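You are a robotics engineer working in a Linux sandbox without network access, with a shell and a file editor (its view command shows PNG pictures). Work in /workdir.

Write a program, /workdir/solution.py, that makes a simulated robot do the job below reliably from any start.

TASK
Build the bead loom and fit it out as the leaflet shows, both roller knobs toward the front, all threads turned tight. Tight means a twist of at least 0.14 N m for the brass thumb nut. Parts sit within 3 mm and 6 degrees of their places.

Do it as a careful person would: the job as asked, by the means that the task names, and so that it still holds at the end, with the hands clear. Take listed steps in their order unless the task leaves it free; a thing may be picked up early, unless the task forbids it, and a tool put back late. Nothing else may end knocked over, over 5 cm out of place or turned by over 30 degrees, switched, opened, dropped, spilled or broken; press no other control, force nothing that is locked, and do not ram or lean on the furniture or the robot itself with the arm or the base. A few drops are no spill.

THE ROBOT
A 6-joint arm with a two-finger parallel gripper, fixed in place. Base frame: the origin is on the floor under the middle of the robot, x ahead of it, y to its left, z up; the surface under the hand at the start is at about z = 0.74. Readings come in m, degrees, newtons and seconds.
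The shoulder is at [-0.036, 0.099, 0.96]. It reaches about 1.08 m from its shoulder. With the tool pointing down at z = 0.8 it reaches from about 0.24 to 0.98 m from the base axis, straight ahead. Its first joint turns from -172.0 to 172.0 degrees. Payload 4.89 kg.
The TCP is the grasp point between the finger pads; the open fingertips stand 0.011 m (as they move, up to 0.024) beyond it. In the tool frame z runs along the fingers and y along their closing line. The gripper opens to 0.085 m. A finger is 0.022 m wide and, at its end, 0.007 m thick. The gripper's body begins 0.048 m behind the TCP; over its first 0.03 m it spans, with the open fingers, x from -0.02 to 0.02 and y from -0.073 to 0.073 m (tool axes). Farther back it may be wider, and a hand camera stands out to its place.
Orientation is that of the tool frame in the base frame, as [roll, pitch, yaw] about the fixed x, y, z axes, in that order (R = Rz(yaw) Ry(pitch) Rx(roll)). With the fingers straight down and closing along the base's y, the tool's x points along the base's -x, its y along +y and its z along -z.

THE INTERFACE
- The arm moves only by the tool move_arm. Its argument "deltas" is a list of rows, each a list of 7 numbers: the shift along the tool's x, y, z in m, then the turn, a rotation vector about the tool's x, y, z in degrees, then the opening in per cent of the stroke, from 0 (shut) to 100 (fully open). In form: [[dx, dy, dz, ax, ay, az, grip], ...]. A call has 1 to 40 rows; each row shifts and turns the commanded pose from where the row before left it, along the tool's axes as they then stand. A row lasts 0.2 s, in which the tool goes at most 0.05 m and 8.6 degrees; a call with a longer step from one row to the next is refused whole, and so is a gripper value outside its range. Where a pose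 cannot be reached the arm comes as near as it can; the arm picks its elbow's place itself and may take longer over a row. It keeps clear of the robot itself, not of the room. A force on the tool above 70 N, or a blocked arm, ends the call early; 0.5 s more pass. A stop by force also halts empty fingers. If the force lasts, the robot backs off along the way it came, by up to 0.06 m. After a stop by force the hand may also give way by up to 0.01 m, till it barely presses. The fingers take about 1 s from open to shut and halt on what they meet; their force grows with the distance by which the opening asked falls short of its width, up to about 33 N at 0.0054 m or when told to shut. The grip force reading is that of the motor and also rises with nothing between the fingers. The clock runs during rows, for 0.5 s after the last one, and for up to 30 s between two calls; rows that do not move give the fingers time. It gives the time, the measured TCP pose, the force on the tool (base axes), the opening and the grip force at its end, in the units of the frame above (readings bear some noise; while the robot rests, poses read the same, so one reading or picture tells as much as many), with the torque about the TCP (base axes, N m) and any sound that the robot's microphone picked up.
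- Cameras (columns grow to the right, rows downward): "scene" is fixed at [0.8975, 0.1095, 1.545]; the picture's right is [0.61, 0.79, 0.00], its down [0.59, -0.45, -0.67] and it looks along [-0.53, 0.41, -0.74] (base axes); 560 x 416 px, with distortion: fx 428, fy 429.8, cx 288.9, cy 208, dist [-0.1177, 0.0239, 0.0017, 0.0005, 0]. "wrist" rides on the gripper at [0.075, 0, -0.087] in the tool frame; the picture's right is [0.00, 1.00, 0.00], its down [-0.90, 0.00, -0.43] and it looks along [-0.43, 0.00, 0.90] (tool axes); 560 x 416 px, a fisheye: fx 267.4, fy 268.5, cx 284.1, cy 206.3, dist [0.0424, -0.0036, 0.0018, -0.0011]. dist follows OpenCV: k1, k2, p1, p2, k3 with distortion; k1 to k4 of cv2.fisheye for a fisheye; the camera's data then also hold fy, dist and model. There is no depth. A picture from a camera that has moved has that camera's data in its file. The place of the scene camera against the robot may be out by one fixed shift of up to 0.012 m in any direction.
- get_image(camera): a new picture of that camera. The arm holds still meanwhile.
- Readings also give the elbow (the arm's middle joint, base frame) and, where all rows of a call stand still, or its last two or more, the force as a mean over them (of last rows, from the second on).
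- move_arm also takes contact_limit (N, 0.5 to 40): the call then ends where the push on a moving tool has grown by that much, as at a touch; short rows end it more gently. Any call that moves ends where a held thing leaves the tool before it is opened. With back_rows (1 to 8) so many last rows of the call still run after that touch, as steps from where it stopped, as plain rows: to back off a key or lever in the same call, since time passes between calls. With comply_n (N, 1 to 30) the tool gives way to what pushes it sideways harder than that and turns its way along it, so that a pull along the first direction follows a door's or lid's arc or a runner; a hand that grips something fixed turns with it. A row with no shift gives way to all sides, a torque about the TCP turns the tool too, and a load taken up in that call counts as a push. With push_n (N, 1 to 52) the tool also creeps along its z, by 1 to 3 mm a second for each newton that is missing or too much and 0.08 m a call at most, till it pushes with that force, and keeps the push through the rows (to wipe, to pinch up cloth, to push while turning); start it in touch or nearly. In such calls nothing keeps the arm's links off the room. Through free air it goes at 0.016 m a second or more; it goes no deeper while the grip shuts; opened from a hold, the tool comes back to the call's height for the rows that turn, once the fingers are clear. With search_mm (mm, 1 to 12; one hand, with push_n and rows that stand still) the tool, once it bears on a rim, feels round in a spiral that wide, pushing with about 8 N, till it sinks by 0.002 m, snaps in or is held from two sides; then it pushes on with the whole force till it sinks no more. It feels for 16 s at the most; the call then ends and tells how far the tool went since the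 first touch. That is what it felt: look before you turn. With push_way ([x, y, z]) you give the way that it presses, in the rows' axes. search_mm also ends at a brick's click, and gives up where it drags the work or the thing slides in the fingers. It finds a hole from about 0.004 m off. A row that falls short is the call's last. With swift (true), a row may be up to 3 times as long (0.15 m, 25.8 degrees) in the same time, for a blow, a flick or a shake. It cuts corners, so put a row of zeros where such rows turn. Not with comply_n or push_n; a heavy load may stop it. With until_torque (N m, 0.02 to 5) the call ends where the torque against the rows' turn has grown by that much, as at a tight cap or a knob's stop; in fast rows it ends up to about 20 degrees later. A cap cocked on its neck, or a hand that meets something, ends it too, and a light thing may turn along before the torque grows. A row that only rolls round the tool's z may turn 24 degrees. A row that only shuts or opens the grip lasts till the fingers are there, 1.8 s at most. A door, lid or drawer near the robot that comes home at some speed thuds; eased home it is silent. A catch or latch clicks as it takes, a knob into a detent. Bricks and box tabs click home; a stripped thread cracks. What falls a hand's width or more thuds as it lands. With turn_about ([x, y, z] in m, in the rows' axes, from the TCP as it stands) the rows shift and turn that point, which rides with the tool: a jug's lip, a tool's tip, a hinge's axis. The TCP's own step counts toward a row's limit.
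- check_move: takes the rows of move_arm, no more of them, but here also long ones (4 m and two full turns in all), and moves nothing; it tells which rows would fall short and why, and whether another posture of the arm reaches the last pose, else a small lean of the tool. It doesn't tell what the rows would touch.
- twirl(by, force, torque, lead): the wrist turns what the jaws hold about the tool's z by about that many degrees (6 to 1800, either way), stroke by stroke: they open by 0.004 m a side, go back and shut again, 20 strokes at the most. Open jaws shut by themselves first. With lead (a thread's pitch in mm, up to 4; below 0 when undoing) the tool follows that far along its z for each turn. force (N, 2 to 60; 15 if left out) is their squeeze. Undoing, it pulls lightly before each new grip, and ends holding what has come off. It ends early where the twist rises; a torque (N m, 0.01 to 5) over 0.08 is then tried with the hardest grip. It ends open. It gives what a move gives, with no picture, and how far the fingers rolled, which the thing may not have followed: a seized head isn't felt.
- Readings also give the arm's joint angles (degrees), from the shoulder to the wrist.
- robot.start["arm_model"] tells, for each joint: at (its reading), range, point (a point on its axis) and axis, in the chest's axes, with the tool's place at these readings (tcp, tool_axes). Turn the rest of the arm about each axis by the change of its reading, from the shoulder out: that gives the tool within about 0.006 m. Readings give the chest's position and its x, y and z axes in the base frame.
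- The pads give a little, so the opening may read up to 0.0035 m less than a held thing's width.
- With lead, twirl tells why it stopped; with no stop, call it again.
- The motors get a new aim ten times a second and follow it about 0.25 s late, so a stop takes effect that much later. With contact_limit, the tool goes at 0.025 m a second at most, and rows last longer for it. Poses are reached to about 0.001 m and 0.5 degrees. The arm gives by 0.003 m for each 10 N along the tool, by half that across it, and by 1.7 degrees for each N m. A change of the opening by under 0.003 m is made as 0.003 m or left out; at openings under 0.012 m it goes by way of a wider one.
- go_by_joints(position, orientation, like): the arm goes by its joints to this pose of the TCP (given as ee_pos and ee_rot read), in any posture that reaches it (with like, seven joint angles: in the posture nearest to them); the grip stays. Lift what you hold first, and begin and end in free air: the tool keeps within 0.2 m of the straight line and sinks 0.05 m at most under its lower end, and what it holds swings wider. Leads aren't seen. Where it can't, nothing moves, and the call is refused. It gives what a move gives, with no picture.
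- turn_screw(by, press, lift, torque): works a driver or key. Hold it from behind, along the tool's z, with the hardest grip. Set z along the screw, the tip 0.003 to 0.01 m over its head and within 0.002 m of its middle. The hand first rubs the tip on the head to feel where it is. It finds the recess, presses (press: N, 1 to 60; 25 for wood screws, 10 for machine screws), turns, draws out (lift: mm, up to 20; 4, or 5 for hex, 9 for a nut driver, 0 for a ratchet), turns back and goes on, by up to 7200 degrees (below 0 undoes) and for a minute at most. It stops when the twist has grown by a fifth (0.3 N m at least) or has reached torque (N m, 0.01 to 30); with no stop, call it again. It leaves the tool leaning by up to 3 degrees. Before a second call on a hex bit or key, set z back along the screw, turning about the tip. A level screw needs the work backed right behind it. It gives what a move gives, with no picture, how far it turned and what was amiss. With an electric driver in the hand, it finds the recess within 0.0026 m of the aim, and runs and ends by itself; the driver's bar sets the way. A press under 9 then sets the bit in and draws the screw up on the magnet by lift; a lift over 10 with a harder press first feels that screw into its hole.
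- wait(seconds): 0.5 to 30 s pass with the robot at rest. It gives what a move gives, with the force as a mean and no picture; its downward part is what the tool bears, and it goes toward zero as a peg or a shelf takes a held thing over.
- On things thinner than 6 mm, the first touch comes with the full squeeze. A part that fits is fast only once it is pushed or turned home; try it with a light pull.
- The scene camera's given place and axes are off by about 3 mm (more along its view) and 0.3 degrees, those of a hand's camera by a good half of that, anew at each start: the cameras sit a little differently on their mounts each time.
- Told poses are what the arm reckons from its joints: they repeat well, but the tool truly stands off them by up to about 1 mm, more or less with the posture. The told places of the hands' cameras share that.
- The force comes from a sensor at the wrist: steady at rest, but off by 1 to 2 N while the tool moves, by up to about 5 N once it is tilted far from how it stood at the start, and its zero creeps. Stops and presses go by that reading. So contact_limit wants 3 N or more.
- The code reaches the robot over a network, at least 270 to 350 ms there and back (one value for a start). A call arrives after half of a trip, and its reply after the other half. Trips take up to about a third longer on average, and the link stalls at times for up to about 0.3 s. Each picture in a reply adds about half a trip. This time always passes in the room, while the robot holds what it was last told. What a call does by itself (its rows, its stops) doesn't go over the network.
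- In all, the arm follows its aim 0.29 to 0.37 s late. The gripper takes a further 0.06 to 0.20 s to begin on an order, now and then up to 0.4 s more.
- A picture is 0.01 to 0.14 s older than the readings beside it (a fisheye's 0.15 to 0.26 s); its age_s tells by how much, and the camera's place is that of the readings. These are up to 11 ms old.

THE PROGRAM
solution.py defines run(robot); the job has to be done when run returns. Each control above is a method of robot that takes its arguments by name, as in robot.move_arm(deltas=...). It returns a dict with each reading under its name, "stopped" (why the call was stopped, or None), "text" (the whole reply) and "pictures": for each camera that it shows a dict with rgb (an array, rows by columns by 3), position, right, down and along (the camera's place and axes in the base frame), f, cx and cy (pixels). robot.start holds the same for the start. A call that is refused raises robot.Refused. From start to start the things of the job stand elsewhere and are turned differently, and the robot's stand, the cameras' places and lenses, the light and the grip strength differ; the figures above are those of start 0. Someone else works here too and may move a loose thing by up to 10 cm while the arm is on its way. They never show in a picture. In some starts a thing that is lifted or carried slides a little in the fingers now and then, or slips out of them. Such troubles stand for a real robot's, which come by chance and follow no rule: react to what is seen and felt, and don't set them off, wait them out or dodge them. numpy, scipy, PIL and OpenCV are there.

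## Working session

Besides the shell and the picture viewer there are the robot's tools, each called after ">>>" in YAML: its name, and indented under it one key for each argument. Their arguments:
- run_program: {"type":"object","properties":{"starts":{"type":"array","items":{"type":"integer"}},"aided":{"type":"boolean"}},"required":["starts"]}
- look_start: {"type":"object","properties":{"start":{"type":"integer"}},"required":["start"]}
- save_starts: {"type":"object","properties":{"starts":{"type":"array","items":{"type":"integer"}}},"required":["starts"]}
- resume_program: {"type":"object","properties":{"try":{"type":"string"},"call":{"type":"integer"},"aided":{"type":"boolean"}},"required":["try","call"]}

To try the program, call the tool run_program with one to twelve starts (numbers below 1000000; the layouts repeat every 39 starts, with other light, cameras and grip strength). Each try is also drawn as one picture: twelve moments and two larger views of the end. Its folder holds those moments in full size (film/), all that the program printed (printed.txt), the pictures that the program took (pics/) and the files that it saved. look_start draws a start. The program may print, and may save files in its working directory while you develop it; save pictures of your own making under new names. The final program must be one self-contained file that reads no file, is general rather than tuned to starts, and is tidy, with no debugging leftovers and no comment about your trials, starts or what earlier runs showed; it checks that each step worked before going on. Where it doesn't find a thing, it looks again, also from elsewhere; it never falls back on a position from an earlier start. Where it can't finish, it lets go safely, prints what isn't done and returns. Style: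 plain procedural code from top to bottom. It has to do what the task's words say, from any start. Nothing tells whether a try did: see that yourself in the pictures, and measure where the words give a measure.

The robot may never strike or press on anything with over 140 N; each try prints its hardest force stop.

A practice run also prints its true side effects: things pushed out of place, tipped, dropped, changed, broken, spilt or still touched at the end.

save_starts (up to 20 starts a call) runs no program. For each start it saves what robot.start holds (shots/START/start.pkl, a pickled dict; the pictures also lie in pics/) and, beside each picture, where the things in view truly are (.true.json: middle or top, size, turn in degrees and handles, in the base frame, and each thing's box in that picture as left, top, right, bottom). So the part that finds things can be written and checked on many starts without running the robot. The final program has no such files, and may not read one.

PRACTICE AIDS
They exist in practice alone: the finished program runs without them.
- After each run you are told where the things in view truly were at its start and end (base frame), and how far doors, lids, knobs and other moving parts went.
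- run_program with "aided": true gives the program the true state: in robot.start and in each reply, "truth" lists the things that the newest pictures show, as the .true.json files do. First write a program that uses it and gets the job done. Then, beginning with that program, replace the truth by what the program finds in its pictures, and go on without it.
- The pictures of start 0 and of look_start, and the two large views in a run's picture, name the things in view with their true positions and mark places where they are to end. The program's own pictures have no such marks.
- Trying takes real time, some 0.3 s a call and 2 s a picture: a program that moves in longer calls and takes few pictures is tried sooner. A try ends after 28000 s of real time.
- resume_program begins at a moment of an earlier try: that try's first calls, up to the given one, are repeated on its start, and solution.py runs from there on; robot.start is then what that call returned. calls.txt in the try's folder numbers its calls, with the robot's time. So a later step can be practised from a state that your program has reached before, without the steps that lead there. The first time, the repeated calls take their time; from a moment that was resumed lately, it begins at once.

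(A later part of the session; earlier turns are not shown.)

```bash
cd /workdir; ls; wc -l src/*; cat src/geo.py
```

```text
base.py
dev.py
e1.py
e2.py
e3.py
fit0.pkl
geo_meas.py
meas.py
mk.sh
o1.txt
o2.txt
pics
runs
sheet.py
shots
solution.py
src
start0
t1.py
t2.py
tr.py
u.py
v
    1 src/ORDER
  381 src/cam.py
  215 src/geo.py
   61 src/kin.py
   60 src/kit.py
   45 src/mot0.py
  763 total
import itertools
from types import SimpleNamespace as Record

import cv2
import numpy as np
from scipy.spatial.transform import Rotation

MM = 0.001
X, Y, Z = np.eye(3)


# ---------------------------------------------------------------- poses (4 x 4 matrices)

def unit(v):
    v = np.asarray(v, float)
    return v / (np.linalg.norm(v, axis=-1, keepdims=True) + 1e-12)


def pose(place=(0, 0, 0), axes=np.eye(3)):
    T = np.eye(4)
    T[:3, :3], T[:3, 3] = axes, place
    return T


def shift(x=0.0, y=0.0, z=0.0):
    return pose((x, y, z))


def turn(axis, degrees):
    return pose(axes=Rotation.from_rotvec(unit(axis) * np.radians(degrees)).as_matrix())


def inverse(T):
    return pose(-T[:3, :3].T @ T[:3, 3], T[:3, :3].T)


def carry(T, points):
    return points @ T[:3, :3].T + T[:3, 3]


def nudged(T, step):
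    """T shifted by step[:3] and turned about its own origin by step[3:], in outer axes."""
    return pose(T[:3, 3] + step[:3], Rotation.from_rotvec(step[3:]).as_matrix() @ T[:3, :3])


def difference(A, B):
    """The step with which nudged() takes A to B."""
    return np.r_[B[:3, 3] - A[:3, 3], Rotation.from_matrix(B[:3, :3] @ A[:3, :3].T).as_rotvec()]


def distance(A, B):
    return np.linalg.norm(A[:3, 3] - B[:3, 3])


def angle(a, b):
    return np.degrees(np.arccos(np.clip(unit(a) @ unit(b), -1, 1)))


def swing(a, b):
    """The shortest turn that takes direction a to direction b."""
    axis = np.cross(a, b)
    return turn(axis if np.linalg.norm(axis) > 1e-9 else np.cross(a, [0.6, 0.5, 0.6]), angle(a, b))


def bearing(v):
    return np.degrees(np.arctan2(v[1], v[0]))


# ---------------------------------------------------------------- solid models

def block(colour, size, at=(0, 0, 0)):
    return Record(round=False, colour=colour, half=np.array(size) * MM / 2, at=np.array(at) * MM)


def drum(colour, width, length, at=(0, 0, 0)):
    return Record(round=True, colour=colour, half=np.array([width, width, length]) * MM / 2,
                  at=np.array(at) * MM)


def depth_outside(piece, points):
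    """Signed distance of points from a block or drum."""
    d = points - piece.at
    if piece.round:
        q = np.stack([np.hypot(d[..., 0], d[..., 1]), np.abs(d[..., 2])], -1) - piece.half[1:]
    else:
        q = np.abs(d) - piece.half
    return np.linalg.norm(np.maximum(q, 0), axis=-1) + np.minimum(q.max(-1), 0)


def clearance(shape, points):
    """Signed distance of points, given in the shape's axes, from its material."""
    d = np.min([depth_outside(p, points) for p in shape.solids], 0)
    for cut in shape.cuts:
        d = np.maximum(d, -depth_outside(cut, points))
    return d


def spread(half, spacing):
    n = max(1, round(2 * half / spacing))
    return (np.arange(n) + 0.5) * 2 / n - 1


def circle(radius, spacing):
    a = np.pi * spread(max(np.pi * radius, 6 * spacing), spacing)
    return np.stack([np.cos(a), np.sin(a), 0 * a], -1)


def piece_edges(piece, spacing):
    """Rows of (point in units of the half sizes, one face's normal, the other's)."""
    if piece.round:
        return [(r + s * Z, r, s * Z) for s in (-1, 1) for r in circle(piece.half[0], spacing)]
    rows = []
    for k, s, t in itertools.product(range(3), (-1, 1), (-1, 1)):
        along, a, b = np.roll(np.eye(3), -k, 0)
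        rows += [(u * along + s * a + t * b, s * a, t * b) for u in spread(piece.half[k], spacing)]
    return rows


def piece_faces(piece, spacing):
    """Rows of (point in units of the half sizes, normal)."""
    rows = []
    for k, s in itertools.product((2,) if piece.round else range(3), (-1, 1)):
        normal, a, b = np.roll(np.eye(3), -k, 0)
        rows += [(s * normal + u * a + v * b, s * normal)
                 for u in spread(piece.half @ a, spacing) for v in spread(piece.half @ b, spacing)
                 if not piece.round or np.hypot(u, v) < 0.9]
    if piece.round:
        rows += [(r + u * Z, r) for u in spread(piece.half[2], spacing)
                 for r in circle(piece.half[0], spacing)]
    return rows


def model(solids, cuts=(), spacing=2.5, rests=((Z, 0),), twins=()):
    """A shape of solids less cuts, with sample points on its edges and faces.

    rests: each way it may lie, as (its axis that points up, the turn after which it looks alike).
    twins: the axes about which half a turn changes only details of its look.
    """
    shape = Record(solids=solids, cuts=list(cuts), spacing=spacing * MM, rests=rests, templates={},
                   twins=[np.eye(4)] + [turn(axis, 180) for axis in twins])
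    edges, faces, colours = [], [], []
    for piece in shape.solids + shape.cuts:
        at, a, b = np.array(piece_edges(piece, shape.spacing)).transpose(1, 0, 2)
        points = piece.at + piece.half * at
        filled = sum(clearance(shape, points + 0.1 * MM * (s * a + t * b)) < 0
                     for s in (-1, 1) for t in (-1, 1))
        keep = (filled == 1) | (filled == 2) & (piece.half[2] < 0.1 * MM)
        edges.append(np.hstack([points, np.cross(a, b)])[keep])
    for piece in solids:
        at, normals = np.array(piece_faces(piece, 1.6 * shape.spacing)).transpose(1, 0, 2)
        points = piece.at + piece.half * at
        keep = (clearance(shape, points + 0.03 * MM * normals) > 0) \
            & (clearance(shape, points - 0.03 * MM * normals) < 0)
        faces.append(np.hstack([points, normals])[keep])
        colours += [piece.colour] * keep.sum()
    shape.edges, shape.tangents = np.hsplit(np.vstack(edges), 2)
    shape.faces, shape.normals = np.hsplit(np.vstack(faces), 2)
    shape.colours = np.array(colours)
    shape.points = np.vstack([shape.edges, shape.faces])
    shape.radius = np.linalg.norm(shape.points, axis=1).max()
    return shape


def passage(piece, starts, ways):
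    """Where rays enter and leave a block or drum, as lengths along them."""
    d = starts - piece.at
    ways = np.where(np.abs(ways) < 1e-9, 1e-9, ways)
    a, b = (-piece.half - d) / ways, (piece.half - d) / ways
    enter, leave = np.minimum(a, b).max(-1), np.maximum(a, b).min(-1)
    if piece.round:
        flat = ways[:, 0] ** 2 + ways[:, 1] ** 2
        middle = -(d[:, 0] * ways[:, 0] + d[:, 1] * ways[:, 1]) / flat
        room = middle ** 2 - (d[:, 0] ** 2 + d[:, 1] ** 2 - piece.half[0] ** 2) / flat
        half = np.sqrt(np.maximum(room, 0))
        enter, leave = np.maximum(enter, middle - half), np.minimum(leave, middle + half)
    return np.maximum(enter, 0), leave


def screened(shape, points, eye):
    """Which points the shape hides from the eye (all in the shape's axes)."""
    ways = unit(eye - points)
    hollows = [passage(cut, points, ways) for cut in shape.cuts]
    hidden = np.zeros(len(points), bool)
    for piece in shape.solids:
        enter, leave = passage(piece, points, ways)
        length = leave - enter
        for a, b in hollows:
            length = length - np.maximum(np.minimum(leave, b) - np.maximum(enter, a), 0)
        hidden |= length > 0.15 * MM
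    return hidden


def outline(shape, eye):
    """Points and directions of the edges and round flanks that the eye sees."""
    points, tangents = [shape.edges], [shape.tangents]
    for piece in shape.solids:
        way = (eye - piece.at) * [1, 1, 0]
        if not piece.round or piece.half[2] < MM or np.linalg.norm(way) < 1.5 * piece.half[0]:
            continue
        c = piece.half[0] / np.linalg.norm(way)
        along = spread(piece.half[2], shape.spacing)[:, None] * Z
        for side in (-1, 1):
            out = c * unit(way) + side * np.sqrt(1 - c * c) * unit([-way[1], way[0], 0])
            points.append(piece.at + piece.half * (along + out))
            tangents.append(0 * along + Z)
    points, tangents = np.vstack(points), np.vstack(tangents)
    seen = ~screened(shape, points, eye)
    return points[seen], tangents[seen]


def facing(shape, eye):
    """Points and colours of the faces that the eye sees."""
    seen = (np.sum(unit(eye - shape.faces) * shape.normals, 1) > 0.3) & (shape.colours != ANY)
    seen[seen] = ~screened(shape, shape.faces[seen], eye)
    return shape.faces[seen], shape.colours[seen]
```

```bash
cd /workdir; cat src/kit.py; cat src/kin.py; cat src/mot0.py
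```

```text
# ---------------------------------------------------------------- the kit (models in mm)

TABLE = 0.74
PINE, WALNUT, FELT, BRASS, RED, BLUE, TEAL, PINK, PLAIN, ANY = range(10)
# Per colour: hue and its spread (degrees), least and greatest saturation, in log-RGB.
PALETTE = np.array([[-55, 10, 0.2, 0.58], [-32, 11, 0.12, 0.6], [113, 35, 0.04, 0.18],
                    [-76, 10, 0.48, 4], [-2, 12, 0.55, 4], [120, 15, 0.3, 4], [180, 20, 0.3, 4],
                    [25, 13, 0.28, 4], [0, 1e4, -1, 0.1]], np.float32)
CORNERS = list(itertools.product((-1, 1), (1, -1)))
HALF_UP = unit([1, 0, 1])

SHAPES = {
    "bed": model([block(PINE, (292, 136, 20), (0, 0, -10))]
                 + [drum(ANY, 5.6, 82, (92.1 * x, 42 * y, 41)) for x, y in CORNERS]
                 + [drum(PINE, 5.8, 23, (x, 44.2, 11.5)) for x in (-46, 0)],
                 [block(ANY, (58.9, 20.3, 6), (108 * x, 42 * y, -3)) for x, y in CORNERS]
                 + [drum(ANY, 47.3, 6, (0, -25, -3)), drum(ANY, 16, 12, (46, 44.2, -6))],
                 4, [(Z, 180)], [Z]),
    "tray": model([block(PINE, (219, 256, 8)), block(FELT, (212, 249, 0.1), (0, 0, 4.05))],
                  [], 7, [(Z, 180)]),
    "comb block": model([block(PINE, (80, 70, 8))],
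                        [block(ANY, (7.3, 51.5, 6), (23.2 * x, 0, 1)) for x in (-1, 1)], 3, [(Z, 180)]),
    "cheek": model([block(PINE, (57, 18, 63))],
                   [drum(ANY, 7.3, 63, (-15.4, 0, 0)), block(ANY, (8.7, 18, 15.8), (13.2, 0, 23.6))],
                   2.5, [(Z, 180), (Y, 180), (X, 180), (unit([0, 5, 2]), 360)], [X, Y, Z]),
    "bridge": model([block(WALNUT, (53, 102, 12))],
                    [block(ANY, (33.4, 67, 12), (9.8, 0, 0)), block(ANY, (6.5, 50.5, 9), (-16.8, 0, 1.5))]
                    + [drum(ANY, 7.5, 12, (-17, 42 * y, 0)) for y in (-1, 1)], 2.5, [(Z, 360)], [X]),
    "roller": model([drum(WALNUT, 24, 64), drum(ANY, 7.2, 104), drum(TEAL, 23.2, 14, (0, 0, -59))],
                    [], 2.5, [(X, 360)]),
    "comb": model([block(PLAIN, (6, 48, 22))], [], 2, [(Z, 180), (X, 180)]),
    "tin": model([drum(PINK, 43.2, 18, (0, 0, -4)), drum(PLAIN, 45.2, 8, (0, 0, 9)),
                  drum(ANY, 35.7, 0.1, (0, 0, 13.05))], [], 2.5, [(Z, 0), (unit([1, 0, 3]), 360)]),
    "needle case": model([drum(BRASS, 14.1, 44, (0, 0, -8)), drum(ANY, 14.6, 16, (0, 0, 22))],
                         [], 2, [(Z, 0), (X, 360)]),
    "nut": model([drum(BRASS, 21.4, 13)], [drum(ANY, 6.5, 13)], 2, [(Z, 0), (X, 180)]),
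}
for spool, thread in (("red spool", RED), ("blue spool", BLUE)):
    SHAPES[spool] = model([drum(thread, 24.7, 30)] + [drum(PINE, 25.7, 3, (0, 0, z)) for z in (-16.5, 16.5)],
                          [drum(ANY, 7.8, 36)], 2, [(Z, 0), (X, 180), (HALF_UP, 360)])


def fingertip(gap):
    """How far the fingertips stand beyond the TCP at this opening."""
    return np.sqrt(0.0575 ** 2 - (gap / 2 - 0.0055) ** 2) - 0.0339


def hand_blocks(gap):
    """The fingers, their links and the palm in tool axes, as (low corner, high corner)."""
    y, z = gap / 2 / MM, fingertip(gap) / MM
    wide = max(y + 32, 64)
    side = [((-11, y, z - 38), (11, y + 7.5, z)),
            ((-8, y + 7, z - 38), (8, y + 13, z - 9)),
            ((-14, y + 1, z - 58), (14, y + 17, z - 37)),
            ((-14, y + 17, z - 58), (14, y + 32, z - 44)),
            ((-20, min(y, 14), -90), (20, wide, z - 56))]
    other = [((a[0], -b[1], a[2]), (b[0], -a[1], b[2])) for a, b in side]
    return np.array(side + other + [((-32, -38, -90), (32, 38, -64))]) * MM


# ---------------------------------------------------------------- the arm's kinematics

arm = Record()


def learn_arm(start):
    """Take the joint axes of the arm, in the base frame, from the start's reading."""
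    spec = start["arm_model"]
    chest = pose(start["chest position"], np.transpose(start["chest axes"]))
    arm.used = [i for i, (low, high) in enumerate(spec["range"]) if high > low]
    arm.home = np.radians(spec["at"])[arm.used]
    arm.limits = np.radians(spec["range"])[arm.used]
    arm.pivots = carry(chest, np.array(spec["point"])[arm.used])
    arm.axes = unit(np.array(spec["axis"])[arm.used] @ chest[:3, :3].T)
    arm.tool = chest @ pose(spec["tcp"], Rotation.from_matrix(np.transpose(spec["tool_axes"])).as_matrix())


def forward(joints):
    """The tool's pose, and a point and the direction of each joint's axis."""
    turns = Rotation.from_rotvec(arm.axes * (joints - arm.home)[:, None]).as_matrix()
    T, pivots, axes = np.eye(4), [], []
    for R, pivot, axis in zip(turns, arm.pivots, arm.axes):
        pivots.append(carry(T, pivot))
        axes.append(T[:3, :3] @ axis)
        T = T @ pose(pivot - R @ pivot, R)
    return T @ arm.tool, np.array(pivots), np.array(axes)


def outward(T):
    """The level direction from the arm's first axis to a pose."""
    return unit((T[:3, 3] - arm.pivots[0]) * [1, 1, 0])


def joints_for(goal):
    """Joint angles for a tool pose in the start's posture, or None if it is out of easy reach."""
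    wrist = goal @ shift(z=-(arm.tool[:3, 3] - arm.pivots[4]) @ arm.tool[:3, 2])
    if not 0.25 < np.linalg.norm(wrist[:3, 3] - arm.pivots[0]) < 0.93:
        return None
    joints = arm.home.copy()
    joints[0] += np.radians(bearing(outward(wrist)) - bearing(outward(arm.tool)))
    twist = forward(joints)[0][:3, :3].T @ goal[:3, :3]
    joints[5] += np.arctan2(twist[1, 0] - twist[0, 1], twist[0, 0] + twist[1, 1])
    for _ in range(20):
        T, pivots, axes = forward(joints)
        error = difference(T, goal)
        if np.abs(error).max() < 5e-4:
            joints[5] = (joints[5] + np.pi) % (2 * np.pi) - np.pi
            spare = np.minimum(joints - arm.limits[:, 0], arm.limits[:, 1] - joints)
            easy = np.all(np.degrees(spare) > [5, 5, 12, 5, 5, 5]) and np.sin(joints[4]) > 0.4
            return joints if easy else None
        J = np.hstack([np.cross(axes, T[:3, 3] - pivots), axes])
        step = np.linalg.solve(J @ J.T + 1e-5 * np.eye(6), J @ error)
        joints += step * min(1, 0.5 / np.abs(step).max())
    return None


def upright(x, y, z, facing):
    """The tool pointing down, its camera looking toward the bearing `facing`."""
    return shift(x, y, z) @ turn(Z, facing) @ turn(Y, 180)


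def note(reply):
    arm.reply = reply
    arm.pose = pose(reply["ee_pos"], Rotation.from_euler("xyz", reply["ee_rot"], degrees=True).as_matrix())
    arm.joints = np.radians(reply["joint angles"])[arm.used]
    arm.gap = reply["finger_gap"]
    return reply


def rows_along(path, pace=0.045):
    rows, here = [], arm.pose
    for goal in path:
        step = difference(here, goal)
        n = int(max(np.linalg.norm(step[:3]) / pace, np.degrees(np.linalg.norm(step[3:])) / 8)) + 1
        for _ in range(n):
            axes = here[:3, :3].T
            rows.append([*(axes @ step[:3] / n).tolist(), *np.degrees(axes @ step[3:] / n).tolist(), arm.grip])
            here = nudged(here, step / n)
    return rows


def move(*path, pace=0.045, **options):
    rows = rows_along(path, pace)
    for i in range(0, len(rows), 40):
        reply = note(arm.robot.move_arm(deltas=rows[i:i + 40], **options))
        if reply["stopped"]:
            break
    return reply


def travel(goal, height=0.93):
    a = shift(z=max(0, height - arm.pose[2, 3])) @ arm.pose
    b = shift(z=max(0, height - goal[2, 3])) @ goal
    qa, qb = joints_for(a), joints_for(b)
    if qa is None or qb is None or joints_for(goal) is None:
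        return False
    path = [a]
    n = int(np.abs(qb - qa).max() / 0.4) + 1
    for t in np.arange(1, n) / n:
        T = forward(qa + t * (qb - qa))[0]
        T[2, 3] = a[2, 3] + t * (b[2, 3] - a[2, 3])
        path.append(T)
    move(*path, b, goal)
    return True
```

```bash
cd /workdir; cat src/cam.py
```

```text
# ---------------------------------------------------------------- pictures

MOUNT = pose((0.075, 0, -0.088), Rotation.from_euler("xyz", (-25.5, 0, 90), degrees=True).as_matrix())
CANVAS, CANVAS_FOCUS = 720, 250
LOOSE = np.array([0.02, 0.02, 0.01, 0.3, 0.3, 0.5])
LEVEL = np.array([0.02, 0.02, 0.0005, 0.002, 0.002, 0.5])

world = Record(things=[], views=[], mount_error=np.eye(4), tall=np.zeros((0, 3)))


def project(view, points):
    """Pixel places, in the fisheye picture, of points given in the base frame."""
    q = (points - view.pose[:3, 3]) @ view.pose[:3, :3]
    r = np.hypot(q[..., 0], q[..., 1]) + 1e-12
    t = np.arctan2(r, q[..., 2])
    s, k = np.minimum(t * t, 3), view.dist
    scale = t * (1 + s * (k[0] + s * (k[1] + s * (k[2] + s * k[3])))) / r
    return q[..., :2] * scale[..., None] * view.focus + view.centre


def sample(image, pixels):
    """Bilinear values of an image at an array of pixel places; zero outside it."""
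    if pixels.size == 0:
        return np.zeros(pixels.shape[:-1] + image.shape[2:], image.dtype)
    grid = pixels.reshape(len(pixels), -1, 2).astype(np.float32)
    return cv2.remap(image, grid, None, cv2.INTER_LINEAR).reshape(pixels.shape[:-1] + image.shape[2:])


def in_sight(view, points):
    return sample(view.free, project(view, points)) > 254


def as_view(picture, gap):
    """A white-balanced picture with its camera, and a mask of what the hand leaves free."""
    axes = np.transpose([picture["right"], picture["down"], picture["along"]])
    told = pose(picture["position"], Rotation.from_matrix(axes).as_matrix())
    view = Record(told=told, pose=told @ world.mount_error, tool=told @ inverse(MOUNT), maps=None,
                  dist=picture["dist"], focus=np.array([picture["f"], picture["fy"]]),
                  centre=np.array([picture["cx"], picture["cy"]]))
    image = cv2.GaussianBlur(picture["rgb"].astype(np.float32), (0, 0), 0.7) + 4
    view.free = np.zeros(image.shape[:2], np.uint8)
    cv2.circle(view.free, view.centre.astype(int), int(1.08 * view.focus[0]), 255, -1)
    view.free[:3] = view.free[-3:] = view.free[:, :3] = view.free[:, -3:] = 0
    grid = np.array(list(itertools.product((0, 0.5, 1), repeat=3)))
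    for low, high in hand_blocks(gap):
        hull = cv2.convexHull(project(view, carry(view.tool, low + grid * (high - low))).astype(np.int32))
        cv2.fillConvexPoly(view.free, hull, 0)
    view.free = cv2.erode(view.free, np.ones((7, 7)))
    some = np.log(image[::4, ::4][view.free[::4, ::4] > 0])
    grey = some[np.ptp(some, axis=1) <= max(0.2, np.percentile(np.ptp(some, axis=1), 15))]
    white = np.median(grey[grey[:, 1] >= np.median(grey[:, 1])], 0)
    view.image = image * np.exp(np.log(180) - white).astype(np.float32)
    return view


def likeness(rgb, colour):
    """How well pixels match a colour of the palette (or one colour each), from 0 to 1."""
    logs = np.log(rgb + 1e-3)
    a, b = logs[..., 0] - logs[..., 1], logs[..., 2] - logs[..., 1]
    hue, width, low, high = PALETTE[colour].T
    off = (np.degrees(np.arctan2(b, a)) - hue + 180) % 360 - 180
    level = np.hypot(a, b)
    inside = np.minimum((level - low) / (0.5 * np.abs(low)), (high - level) / (0.4 * high))
    return np.exp(-0.5 * (off / width) ** 2) * np.clip(inside + 0.5, 0, 1)


# ---------------------------------------------------------------- fitting a model to pictures

def unscreened(view, points, T, others):
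    """Which points, of a thing at pose T, neither the hand nor the other things hide."""
    seen, eye = in_sight(view, points), view.pose[:3, 3]
    way, size = unit(eye - T[:3, 3]), np.linalg.norm(points - T[:3, 3], axis=1).max(initial=0)
    for other in others:
        shape, d = SHAPES[other.name], other.pose[:3, 3] - T[:3, 3]
        if other.name != "tray" and np.linalg.norm(d - max(d @ way, 0) * way) < size + shape.radius:
            back = inverse(other.pose)
            seen[seen] = ~screened(shape, carry(back, points[seen] + MM * way), carry(back, eye))
    return seen


def visible_edges(name, T, view, others):
    """The visible edge points and directions of a thing, in its own axes."""
    points, tangents = outline(SHAPES[name], carry(inverse(T), view.pose[:3, 3]))
    seen = unscreened(view, carry(T, points), T, others)
    return points[seen], tangents[seen]


def edge_offsets(view, points, tangents, reach):
    """Seek the picture's edges across the model's: offsets (px), contrasts, and px per metre."""
    pixels = project(view, points[:, None] + 1e-5 * np.vstack([0 * X, X, Y, Z]))
    slopes = (pixels[:, 1:] - pixels[:, :1]) / 1e-5
    along = np.einsum("nk,nkj->nj", tangents, slopes)
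    long_enough = np.linalg.norm(along, axis=1) > 0.3 * np.linalg.norm(slopes, axis=2).max(1)
    along = unit(along)
    across = along[:, ::-1] * [-1, 1]
    steps = np.arange(-reach - 1.5, reach + 1.6, 0.5)
    line = pixels[:, :1] + steps[:, None] * across[:, None]
    profile = sum(sample(view.image, line + k * along[:, None]) for k in (-1.5, 0, 1.5)) / 3
    change = profile[:, 4:] - profile[:, :-4]
    tint = change - change.mean(-1, keepdims=True)
    contrast = np.sqrt(np.mean(change ** 2 + 4 * tint ** 2, -1)) / (profile.mean((1, 2))[:, None] + 15)
    before, here, after, steps = contrast[:, :-2], contrast[:, 1:-1], contrast[:, 2:], steps[3:-3]
    merit = ((here >= before) & (here > after)) * np.minimum(here, 0.3) * np.exp(-1.4 * (steps / reach) ** 2)
    best = np.arange(len(points)), merit.argmax(1)
    bend = np.minimum(before[best] - 2 * here[best] + after[best], -1e-6)
    offsets = steps[best[1]] + np.clip(0.25 * (before[best] - after[best]) / bend, -0.25, 0.25)
    return offsets, here[best] * (merit[best] > 0) * long_enough, np.einsum("nkj,nj->nk", slopes, across)


def firmness(name, contrast):
    """How surely a contrast marks an edge of this thing; bare metal stands out little."""
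    faint = 0.02 if name == "comb" else 0.035
    return np.clip(contrast / faint - 1, 0, 2) / 2


def edge_equations(name, T, view, edges, reach):
    """Weighted linear equations that tie a small move of the thing to the edges seen."""
    points = carry(T, edges[0])
    offsets, contrast, slopes = edge_offsets(view, points, edges[1] @ T[:3, :3].T, reach)
    weights = np.sqrt(firmness(name, contrast) / (1 + (offsets / (0.35 * reach)) ** 2))
    return points, slopes * weights[:, None], offsets * weights


def fit(name, guess, views, others=(), give=LOOSE, reaches=(5, 4, 3, 3, 2, 2, 1.5), axes=np.eye(3)):
    """The pose near the guess that suits the pictures; `give` is the guess's doubt along `axes`."""
    frame = np.kron(np.eye(2), axes)
    prior = frame @ np.diag(give ** -2.0) @ frame.T
    T = guess
    for count, reach in enumerate(reaches):
        if count % 3 == 0:
            edges = [visible_edges(name, T, view, others) for view in views]
        H, g = prior.copy(), prior @ difference(T, guess)
        for view, seen in zip(views, edges):
            if len(seen[0]):
                points, slopes, offsets = edge_equations(name, T, view, seen, reach)
                A = np.hstack([slopes, np.cross(points - T[:3, 3], slopes)])
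                H, g = H + A.T @ A, g + A.T @ offsets
        T = nudged(T, np.linalg.solve(H, g))
    return T


def support(name, T, views, others=()):
    """How well edges and colours bear out a thing at this pose, from 0 to 1."""
    edges, colours = [], []
    for view in views:
        points, tangents = visible_edges(name, T, view, others)
        if len(points):
            offsets, contrast, _ = edge_offsets(view, carry(T, points), tangents @ T[:3, :3].T, 2)
            edges += list(firmness(name, contrast) * np.exp(-0.5 * (offsets / 0.8) ** 2))
        points, wanted = facing(SHAPES[name], carry(inverse(T), view.pose[:3, 3]))
        seen = unscreened(view, carry(T, points), T, others)
        colours += list(likeness(sample(view.image, project(view, carry(T, points[seen]))), wanted[seen]))
    return sum(edges) / (len(edges) + 12) * np.sqrt(sum(colours) / (len(colours) + 3))


def teeth(T, views):
    """How strongly the comb's teeth show along the edge that this pose takes for its top."""
    y, total = np.linspace(-0.021, 0.021, 85), 0
    wave = np.exp(2j * np.pi * y / 0.00286) * np.hanning(len(y))
    for view in views:
        eye = carry(inverse(T), view.pose[:3, 3])
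        for x, z in [(0.003 * np.sign(eye[0]), 0.0097)] + [(0, 0.011)] * int(eye[2] > 0.02):
            line = carry(T, np.c_[0 * y + x, y, 0 * y + z])
            if in_sight(view, line).all():
                grey = np.log(sample(view.image, project(view, line)).mean(1))
                total += np.abs((grey - grey.mean()) @ wave) / len(y)
    return total


def best_twin(name, T, views, others=()):
    """Of the poses with the same outline, the one whose details the pictures show."""
    if name == "comb":
        return max((T, T @ turn(Y, 180)), key=lambda P: teeth(P, views) + 0.002 * P[2, 2])
    twins = [T @ twin for twin in SHAPES[name].twins]
    if len(twins) == 1:
        return T
    return max(twins, key=lambda P: support(name, P, views, others) + 0.005 * P[2, 2])


def best_views(views, place, count):
    """Near views of a place, from as different sides as there are."""
    spots = place + 0.02 * np.array([0 * X, X, -X, Y, -Y])
    left, chosen = [v for v in views if in_sight(v, spots).sum() >= 4], []

    def merit(view):
        way = view.pose[:3, 3] - place
        apart = min([angle(way, v.pose[:3, 3] - place) for v in chosen] + [35])
        return (apart + 5) / (way @ way)

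    while left and len(chosen) < count:
        chosen.append(left.pop(int(np.argmax([merit(view) for view in left]))))
    return chosen


# ---------------------------------------------------------------- searching pictures for a model

def overhead_maps(view):
    """The view as a camera looking straight down would see it: 9 colour maps, 8 edge maps."""
    if view.maps is None:
        u = (np.arange(CANVAS) - CANVAS / 2) / CANVAS_FOCUS
        pixels = project(view, view.pose[:3, 3] + np.stack(np.broadcast_arrays(u, u[:, None], -1), -1))
        image, free = sample(view.image, pixels), sample(view.free, pixels) > 254
        small = cv2.GaussianBlur(view.image, (0, 0), 0.6)
        maps = [sample(likeness(small, colour), pixels) for colour in range(ANY)]
        image = cv2.GaussianBlur(image, (0, 0), 0.8)
        level = cv2.blur(image.mean(2), (7, 7)) + 15
        image = image + 1.2 * (image - image.mean(2, keepdims=True))
        gx, gy = (cv2.Sobel(image, cv2.CV_32F, k, 1 - k) / 4 for k in (1, 0))
        xx, xy, yy = (cv2.blur((a * b).mean(2), (3, 3)) / level ** 2 for a, b in ((gx, gx), (gx, gy), (gy, gy)))
        for a in np.arange(8) * np.pi / 8:
            across = xx * np.sin(a) ** 2 - xy * np.sin(2 * a) + yy * np.cos(a) ** 2
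            edge = np.maximum(across - 3 * (xx + yy - across), 0)
            edge = cv2.dilate(edge / (edge + 0.06 ** 2), np.ones((3, 3)))
            maps.append(cv2.GaussianBlur(edge, (0, 0), 1.2))
        view.maps = np.where(free, np.array(maps) * 255, 70).astype(np.uint8)
    return view.maps


def template(shape, eye, count):
    """Edge points, their directions, face points and their colours, as seen from a direction."""
    key = tuple(np.round(6 * unit(eye)))
    if key not in shape.templates:
        eye = unit(key) * (0.2 + shape.radius)
        (points, tangents), (faces, colours) = outline(shape, eye), facing(shape, eye)
        if not len(faces):
            faces, colours = shape.faces[:1], shape.colours[:1]
        a, b = (np.linspace(0, len(p) - 1, n).astype(int) for p, n in ((points, count), (faces, count // 2)))
        shape.templates[key] = points[a], tangents[a], faces[b], colours[b]
    return shape.templates[key]


def stances(name, levels):
    """The poses over the origin in which a thing may rest on surfaces at these heights."""
    shape, poses = SHAPES[name], []
    for up, period in shape.rests:
        T = swing(up, Z)
        foot = carry(T, shape.points)[:, 2].min()
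        turns = max(1, round(np.radians(period) * min(shape.radius, 0.1) / 0.008))
        poses += [shift(z=level - foot) @ turn(Z, period * k / turns) @ T
                  for level in (levels if np.max(up) > 0.99 else levels[:1]) for k in range(turns)]
    return np.array(poses)


def rate_stances(name, view, poses, places):
    """Edge and colour marks of each pose shifted to each place, in one view."""
    shape, eye = SHAPES[name], view.pose[:3, 3]
    count = 120 if shape.radius > 0.1 else 48
    rows = [template(shape, carry(inverse(T), eye - [*places.mean(0), 0]), count) for T in poses]
    points, tangents, faces, colours = (np.array(column) for column in zip(*rows))
    turned = poses[:, :3, :3].transpose(0, 2, 1)
    points = np.hstack([points, faces]) @ turned + poses[:, None, :3, 3] - eye
    tangents, middle = tangents @ turned, points[:, :count] + [*places.mean(0), 0]
    flat = tangents[..., :2] - middle[..., :2] * tangents[..., 2:] / middle[..., 2:]
    ways = np.round(np.arctan2(flat[..., 1], flat[..., 0]) * 8 / np.pi).astype(int) % 8
    scale = (-CANVAS_FOCUS / points[..., 2:]).astype(np.float32)
    index = np.hstack([ANY + ways, colours])[..., None].astype(np.int32)
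    for k in (1, 0):
        pixel = (points[..., k, None].astype(np.float32) + places[:, k].astype(np.float32)) * scale
        index = index * CANVAS + np.clip(pixel + (CANVAS / 2 + 0.5), 0, CANVAS - 1).astype(np.int32)
    values = overhead_maps(view).ravel()[index]
    return np.array([values[:, :count].mean(1), values[:, count:].mean(1)]) / 255


def guesses(name, views, places, count):
    """The most promising rough poses of a thing at these places, no two alike."""
    size, found = SHAPES[name].radius, []
    tiles = np.floor(places / max(0.07, size)) @ [1, 1000]
    for tile in np.unique(tiles):
        here = places[tiles == tile]
        middle = np.array([*here.mean(0), TABLE + 0.02])
        chosen = best_views(views, middle, 4)
        if chosen:
            poses = stances(name, levels_near(name, middle))
            edges, colours = np.mean([rate_stances(name, view, poses, here) for view in chosen], 0)
            marks = edges * np.sqrt(colours)
            for i in np.argsort(-marks.max(1))[:12]:
                for j in np.argsort(-marks[i])[:6]:
                    found.append((marks[i, j], shift(*here[j]) @ poses[i]))
    kept = []
    for _, T in sorted(found, key=lambda f: -f[0])[:60 * count]:
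        near = [P for P in kept if distance(P, T) < 0.8 * size]
        if len(kept) < count and len(near) < 4 and not any(alike(name, P, T, 0.3 * size) for P in near):
            kept.append(T)
    return kept


def alike(name, A, B, tolerance):
    """Whether a thing fills about the same space at two poses."""
    shape = SHAPES[name]
    if distance(A, B) > tolerance + 0.3 * shape.radius:
        return False
    return np.percentile(clearance(shape, carry(inverse(A) @ B, shape.edges[::3])), 90) < 0.4 * tolerance


def levels_near(name, place):
    """Heights of the surfaces near a place that a thing may lie on."""
    levels = [TABLE]
    for thing in world.things:
        shape = SHAPES[thing.name]
        if thing.name in ("tray", "comb block", "bed") and name not in ("tray", "bed"):
            if depth_outside(shape.solids[0], carry(inverse(thing.pose), place)) < 0.06:
                top = thing.pose[2, 3] + shape.solids[0].at[2] + shape.solids[0].half[2]
                levels += [top] * (min(abs(top - level) for level in levels) > 0.003)
    return levels


def coloured_places(name, views, places):
    """Those of the places that show the thing's main colour, or an edge if it has none."""
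    shape = SHAPES[name]
    colour = {"tray": FELT, "roller": WALNUT}.get(name, shape.solids[0].colour)
    total, count = np.zeros(len(places)), np.zeros(len(places))
    for view in views:
        spots = np.c_[places, np.full(len(places), TABLE + 0.018)]
        way = spots - view.pose[:3, 3]
        pixels = way[:, :2] * -CANVAS_FOCUS / way[:, 2:] + CANVAS / 2
        maps = overhead_maps(view)
        width = int((0.05 if name in ("bridge", "tin") else 0.02) * CANVAS_FOCUS / -way[0, 2])
        patch = cv2.blur(maps[ANY:].max(0) if name == "comb" else maps[colour], (width, width))
        weight = in_sight(view, spots) * (np.abs(pixels - CANVAS / 2).max(1) < CANVAS / 2 - 20)
        total, count = total + weight * sample(patch, pixels) / 255, count + weight
    least = {PINE: 0.45, FELT: 0.2, PLAIN: 0.25, PINK: 0.02}.get(colour, 0.1)
    return places[total > least * np.maximum(count, 0.5)]


def overlap(name, T, others):
    """The share of a thing's surface that would lie well inside other things or the table."""
    shape = SHAPES[name]
    points = carry(T, shape.points[::2])
    inside = points[:, 2] < TABLE - 0.004
    for other in others:
        if distance(T, other.pose) < shape.radius + SHAPES[other.name].radius:
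            inside |= clearance(SHAPES[other.name], carry(inverse(other.pose), points)) < -0.002
    return inside.mean()


def examine(name, guess, views, others):
    """Fit a rough pose freely and as lying level; give the better, as a thing with its score."""
    shape = SHAPES[name]
    views = best_views(views, guess[:3, 3], 5)
    T = fit(name, guess, views, others)
    T = fit(name, best_twin(name, T, views, others), views, others, reaches=(3, 2, 1.5))
    score = support(name, T, views, others)
    k = np.abs(T[2, :3]).argmax()
    up = T[:3, k] * np.sign(T[2, k])
    if shape.solids[0].round and k < 2:
        up = unit(Z - T[2, 2] * T[:3, 2])
    if angle(up, Z) < 12:
        level = pose(T[:3, 3], swing(up, Z)[:3, :3] @ T[:3, :3])
        level = fit(name, level, views, others, LEVEL * [1, 1, 6, 1, 1, 1], (3, 2, 1.5))
        level_score = support(name, level, views, others)
        if level_score > 0.96 * score:
            T, score = level, level_score
    foot = carry(T, shape.points)[:, 2].min()
    afloat = max(0, foot - max(levels_near(name, T[:3, 3])) - 0.004)
    score *= max(0, 1 - 4 * overlap(name, T, others)) * max(0.5, 1 - 20 * afloat)
    return Record(name=name, pose=T, score=score)


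def search(name, views, places, count, others):
    """Up to `count` things of this name at these places, the surest first."""
    places = coloured_places(name, views, places)
    for other in others:
        solid = SHAPES[other.name].solids[0]
        if other.name in ("bed", "comb block") and solid.colour == SHAPES[name].solids[0].colour:
            spots = carry(inverse(other.pose), np.c_[places, np.full(len(places), other.pose[2, 3])])
            places = places[np.any(np.abs(spots[:, :2]) > solid.half[:2] - 0.012, 1)]
    tried = [examine(name, T, views, others) for T in guesses(name, views, places, 3 + 4 * count)]
    found = []
    for thing in sorted(tried, key=lambda t: -t.score):
        twice = any(alike(name, f.pose, thing.pose, 0.01) for f in found)
        if len(found) < count and not twice and overlap(name, thing.pose, found) < 0.05:
            found.append(thing)
    return found


def lattice(middle, radius, step):
    u = np.arange(-radius, radius + step / 2, step)
    places = np.stack(np.meshgrid(u, u), -1).reshape(-1, 2)
    return middle[:2] + places[np.hypot(*places.T) <= radius]
```

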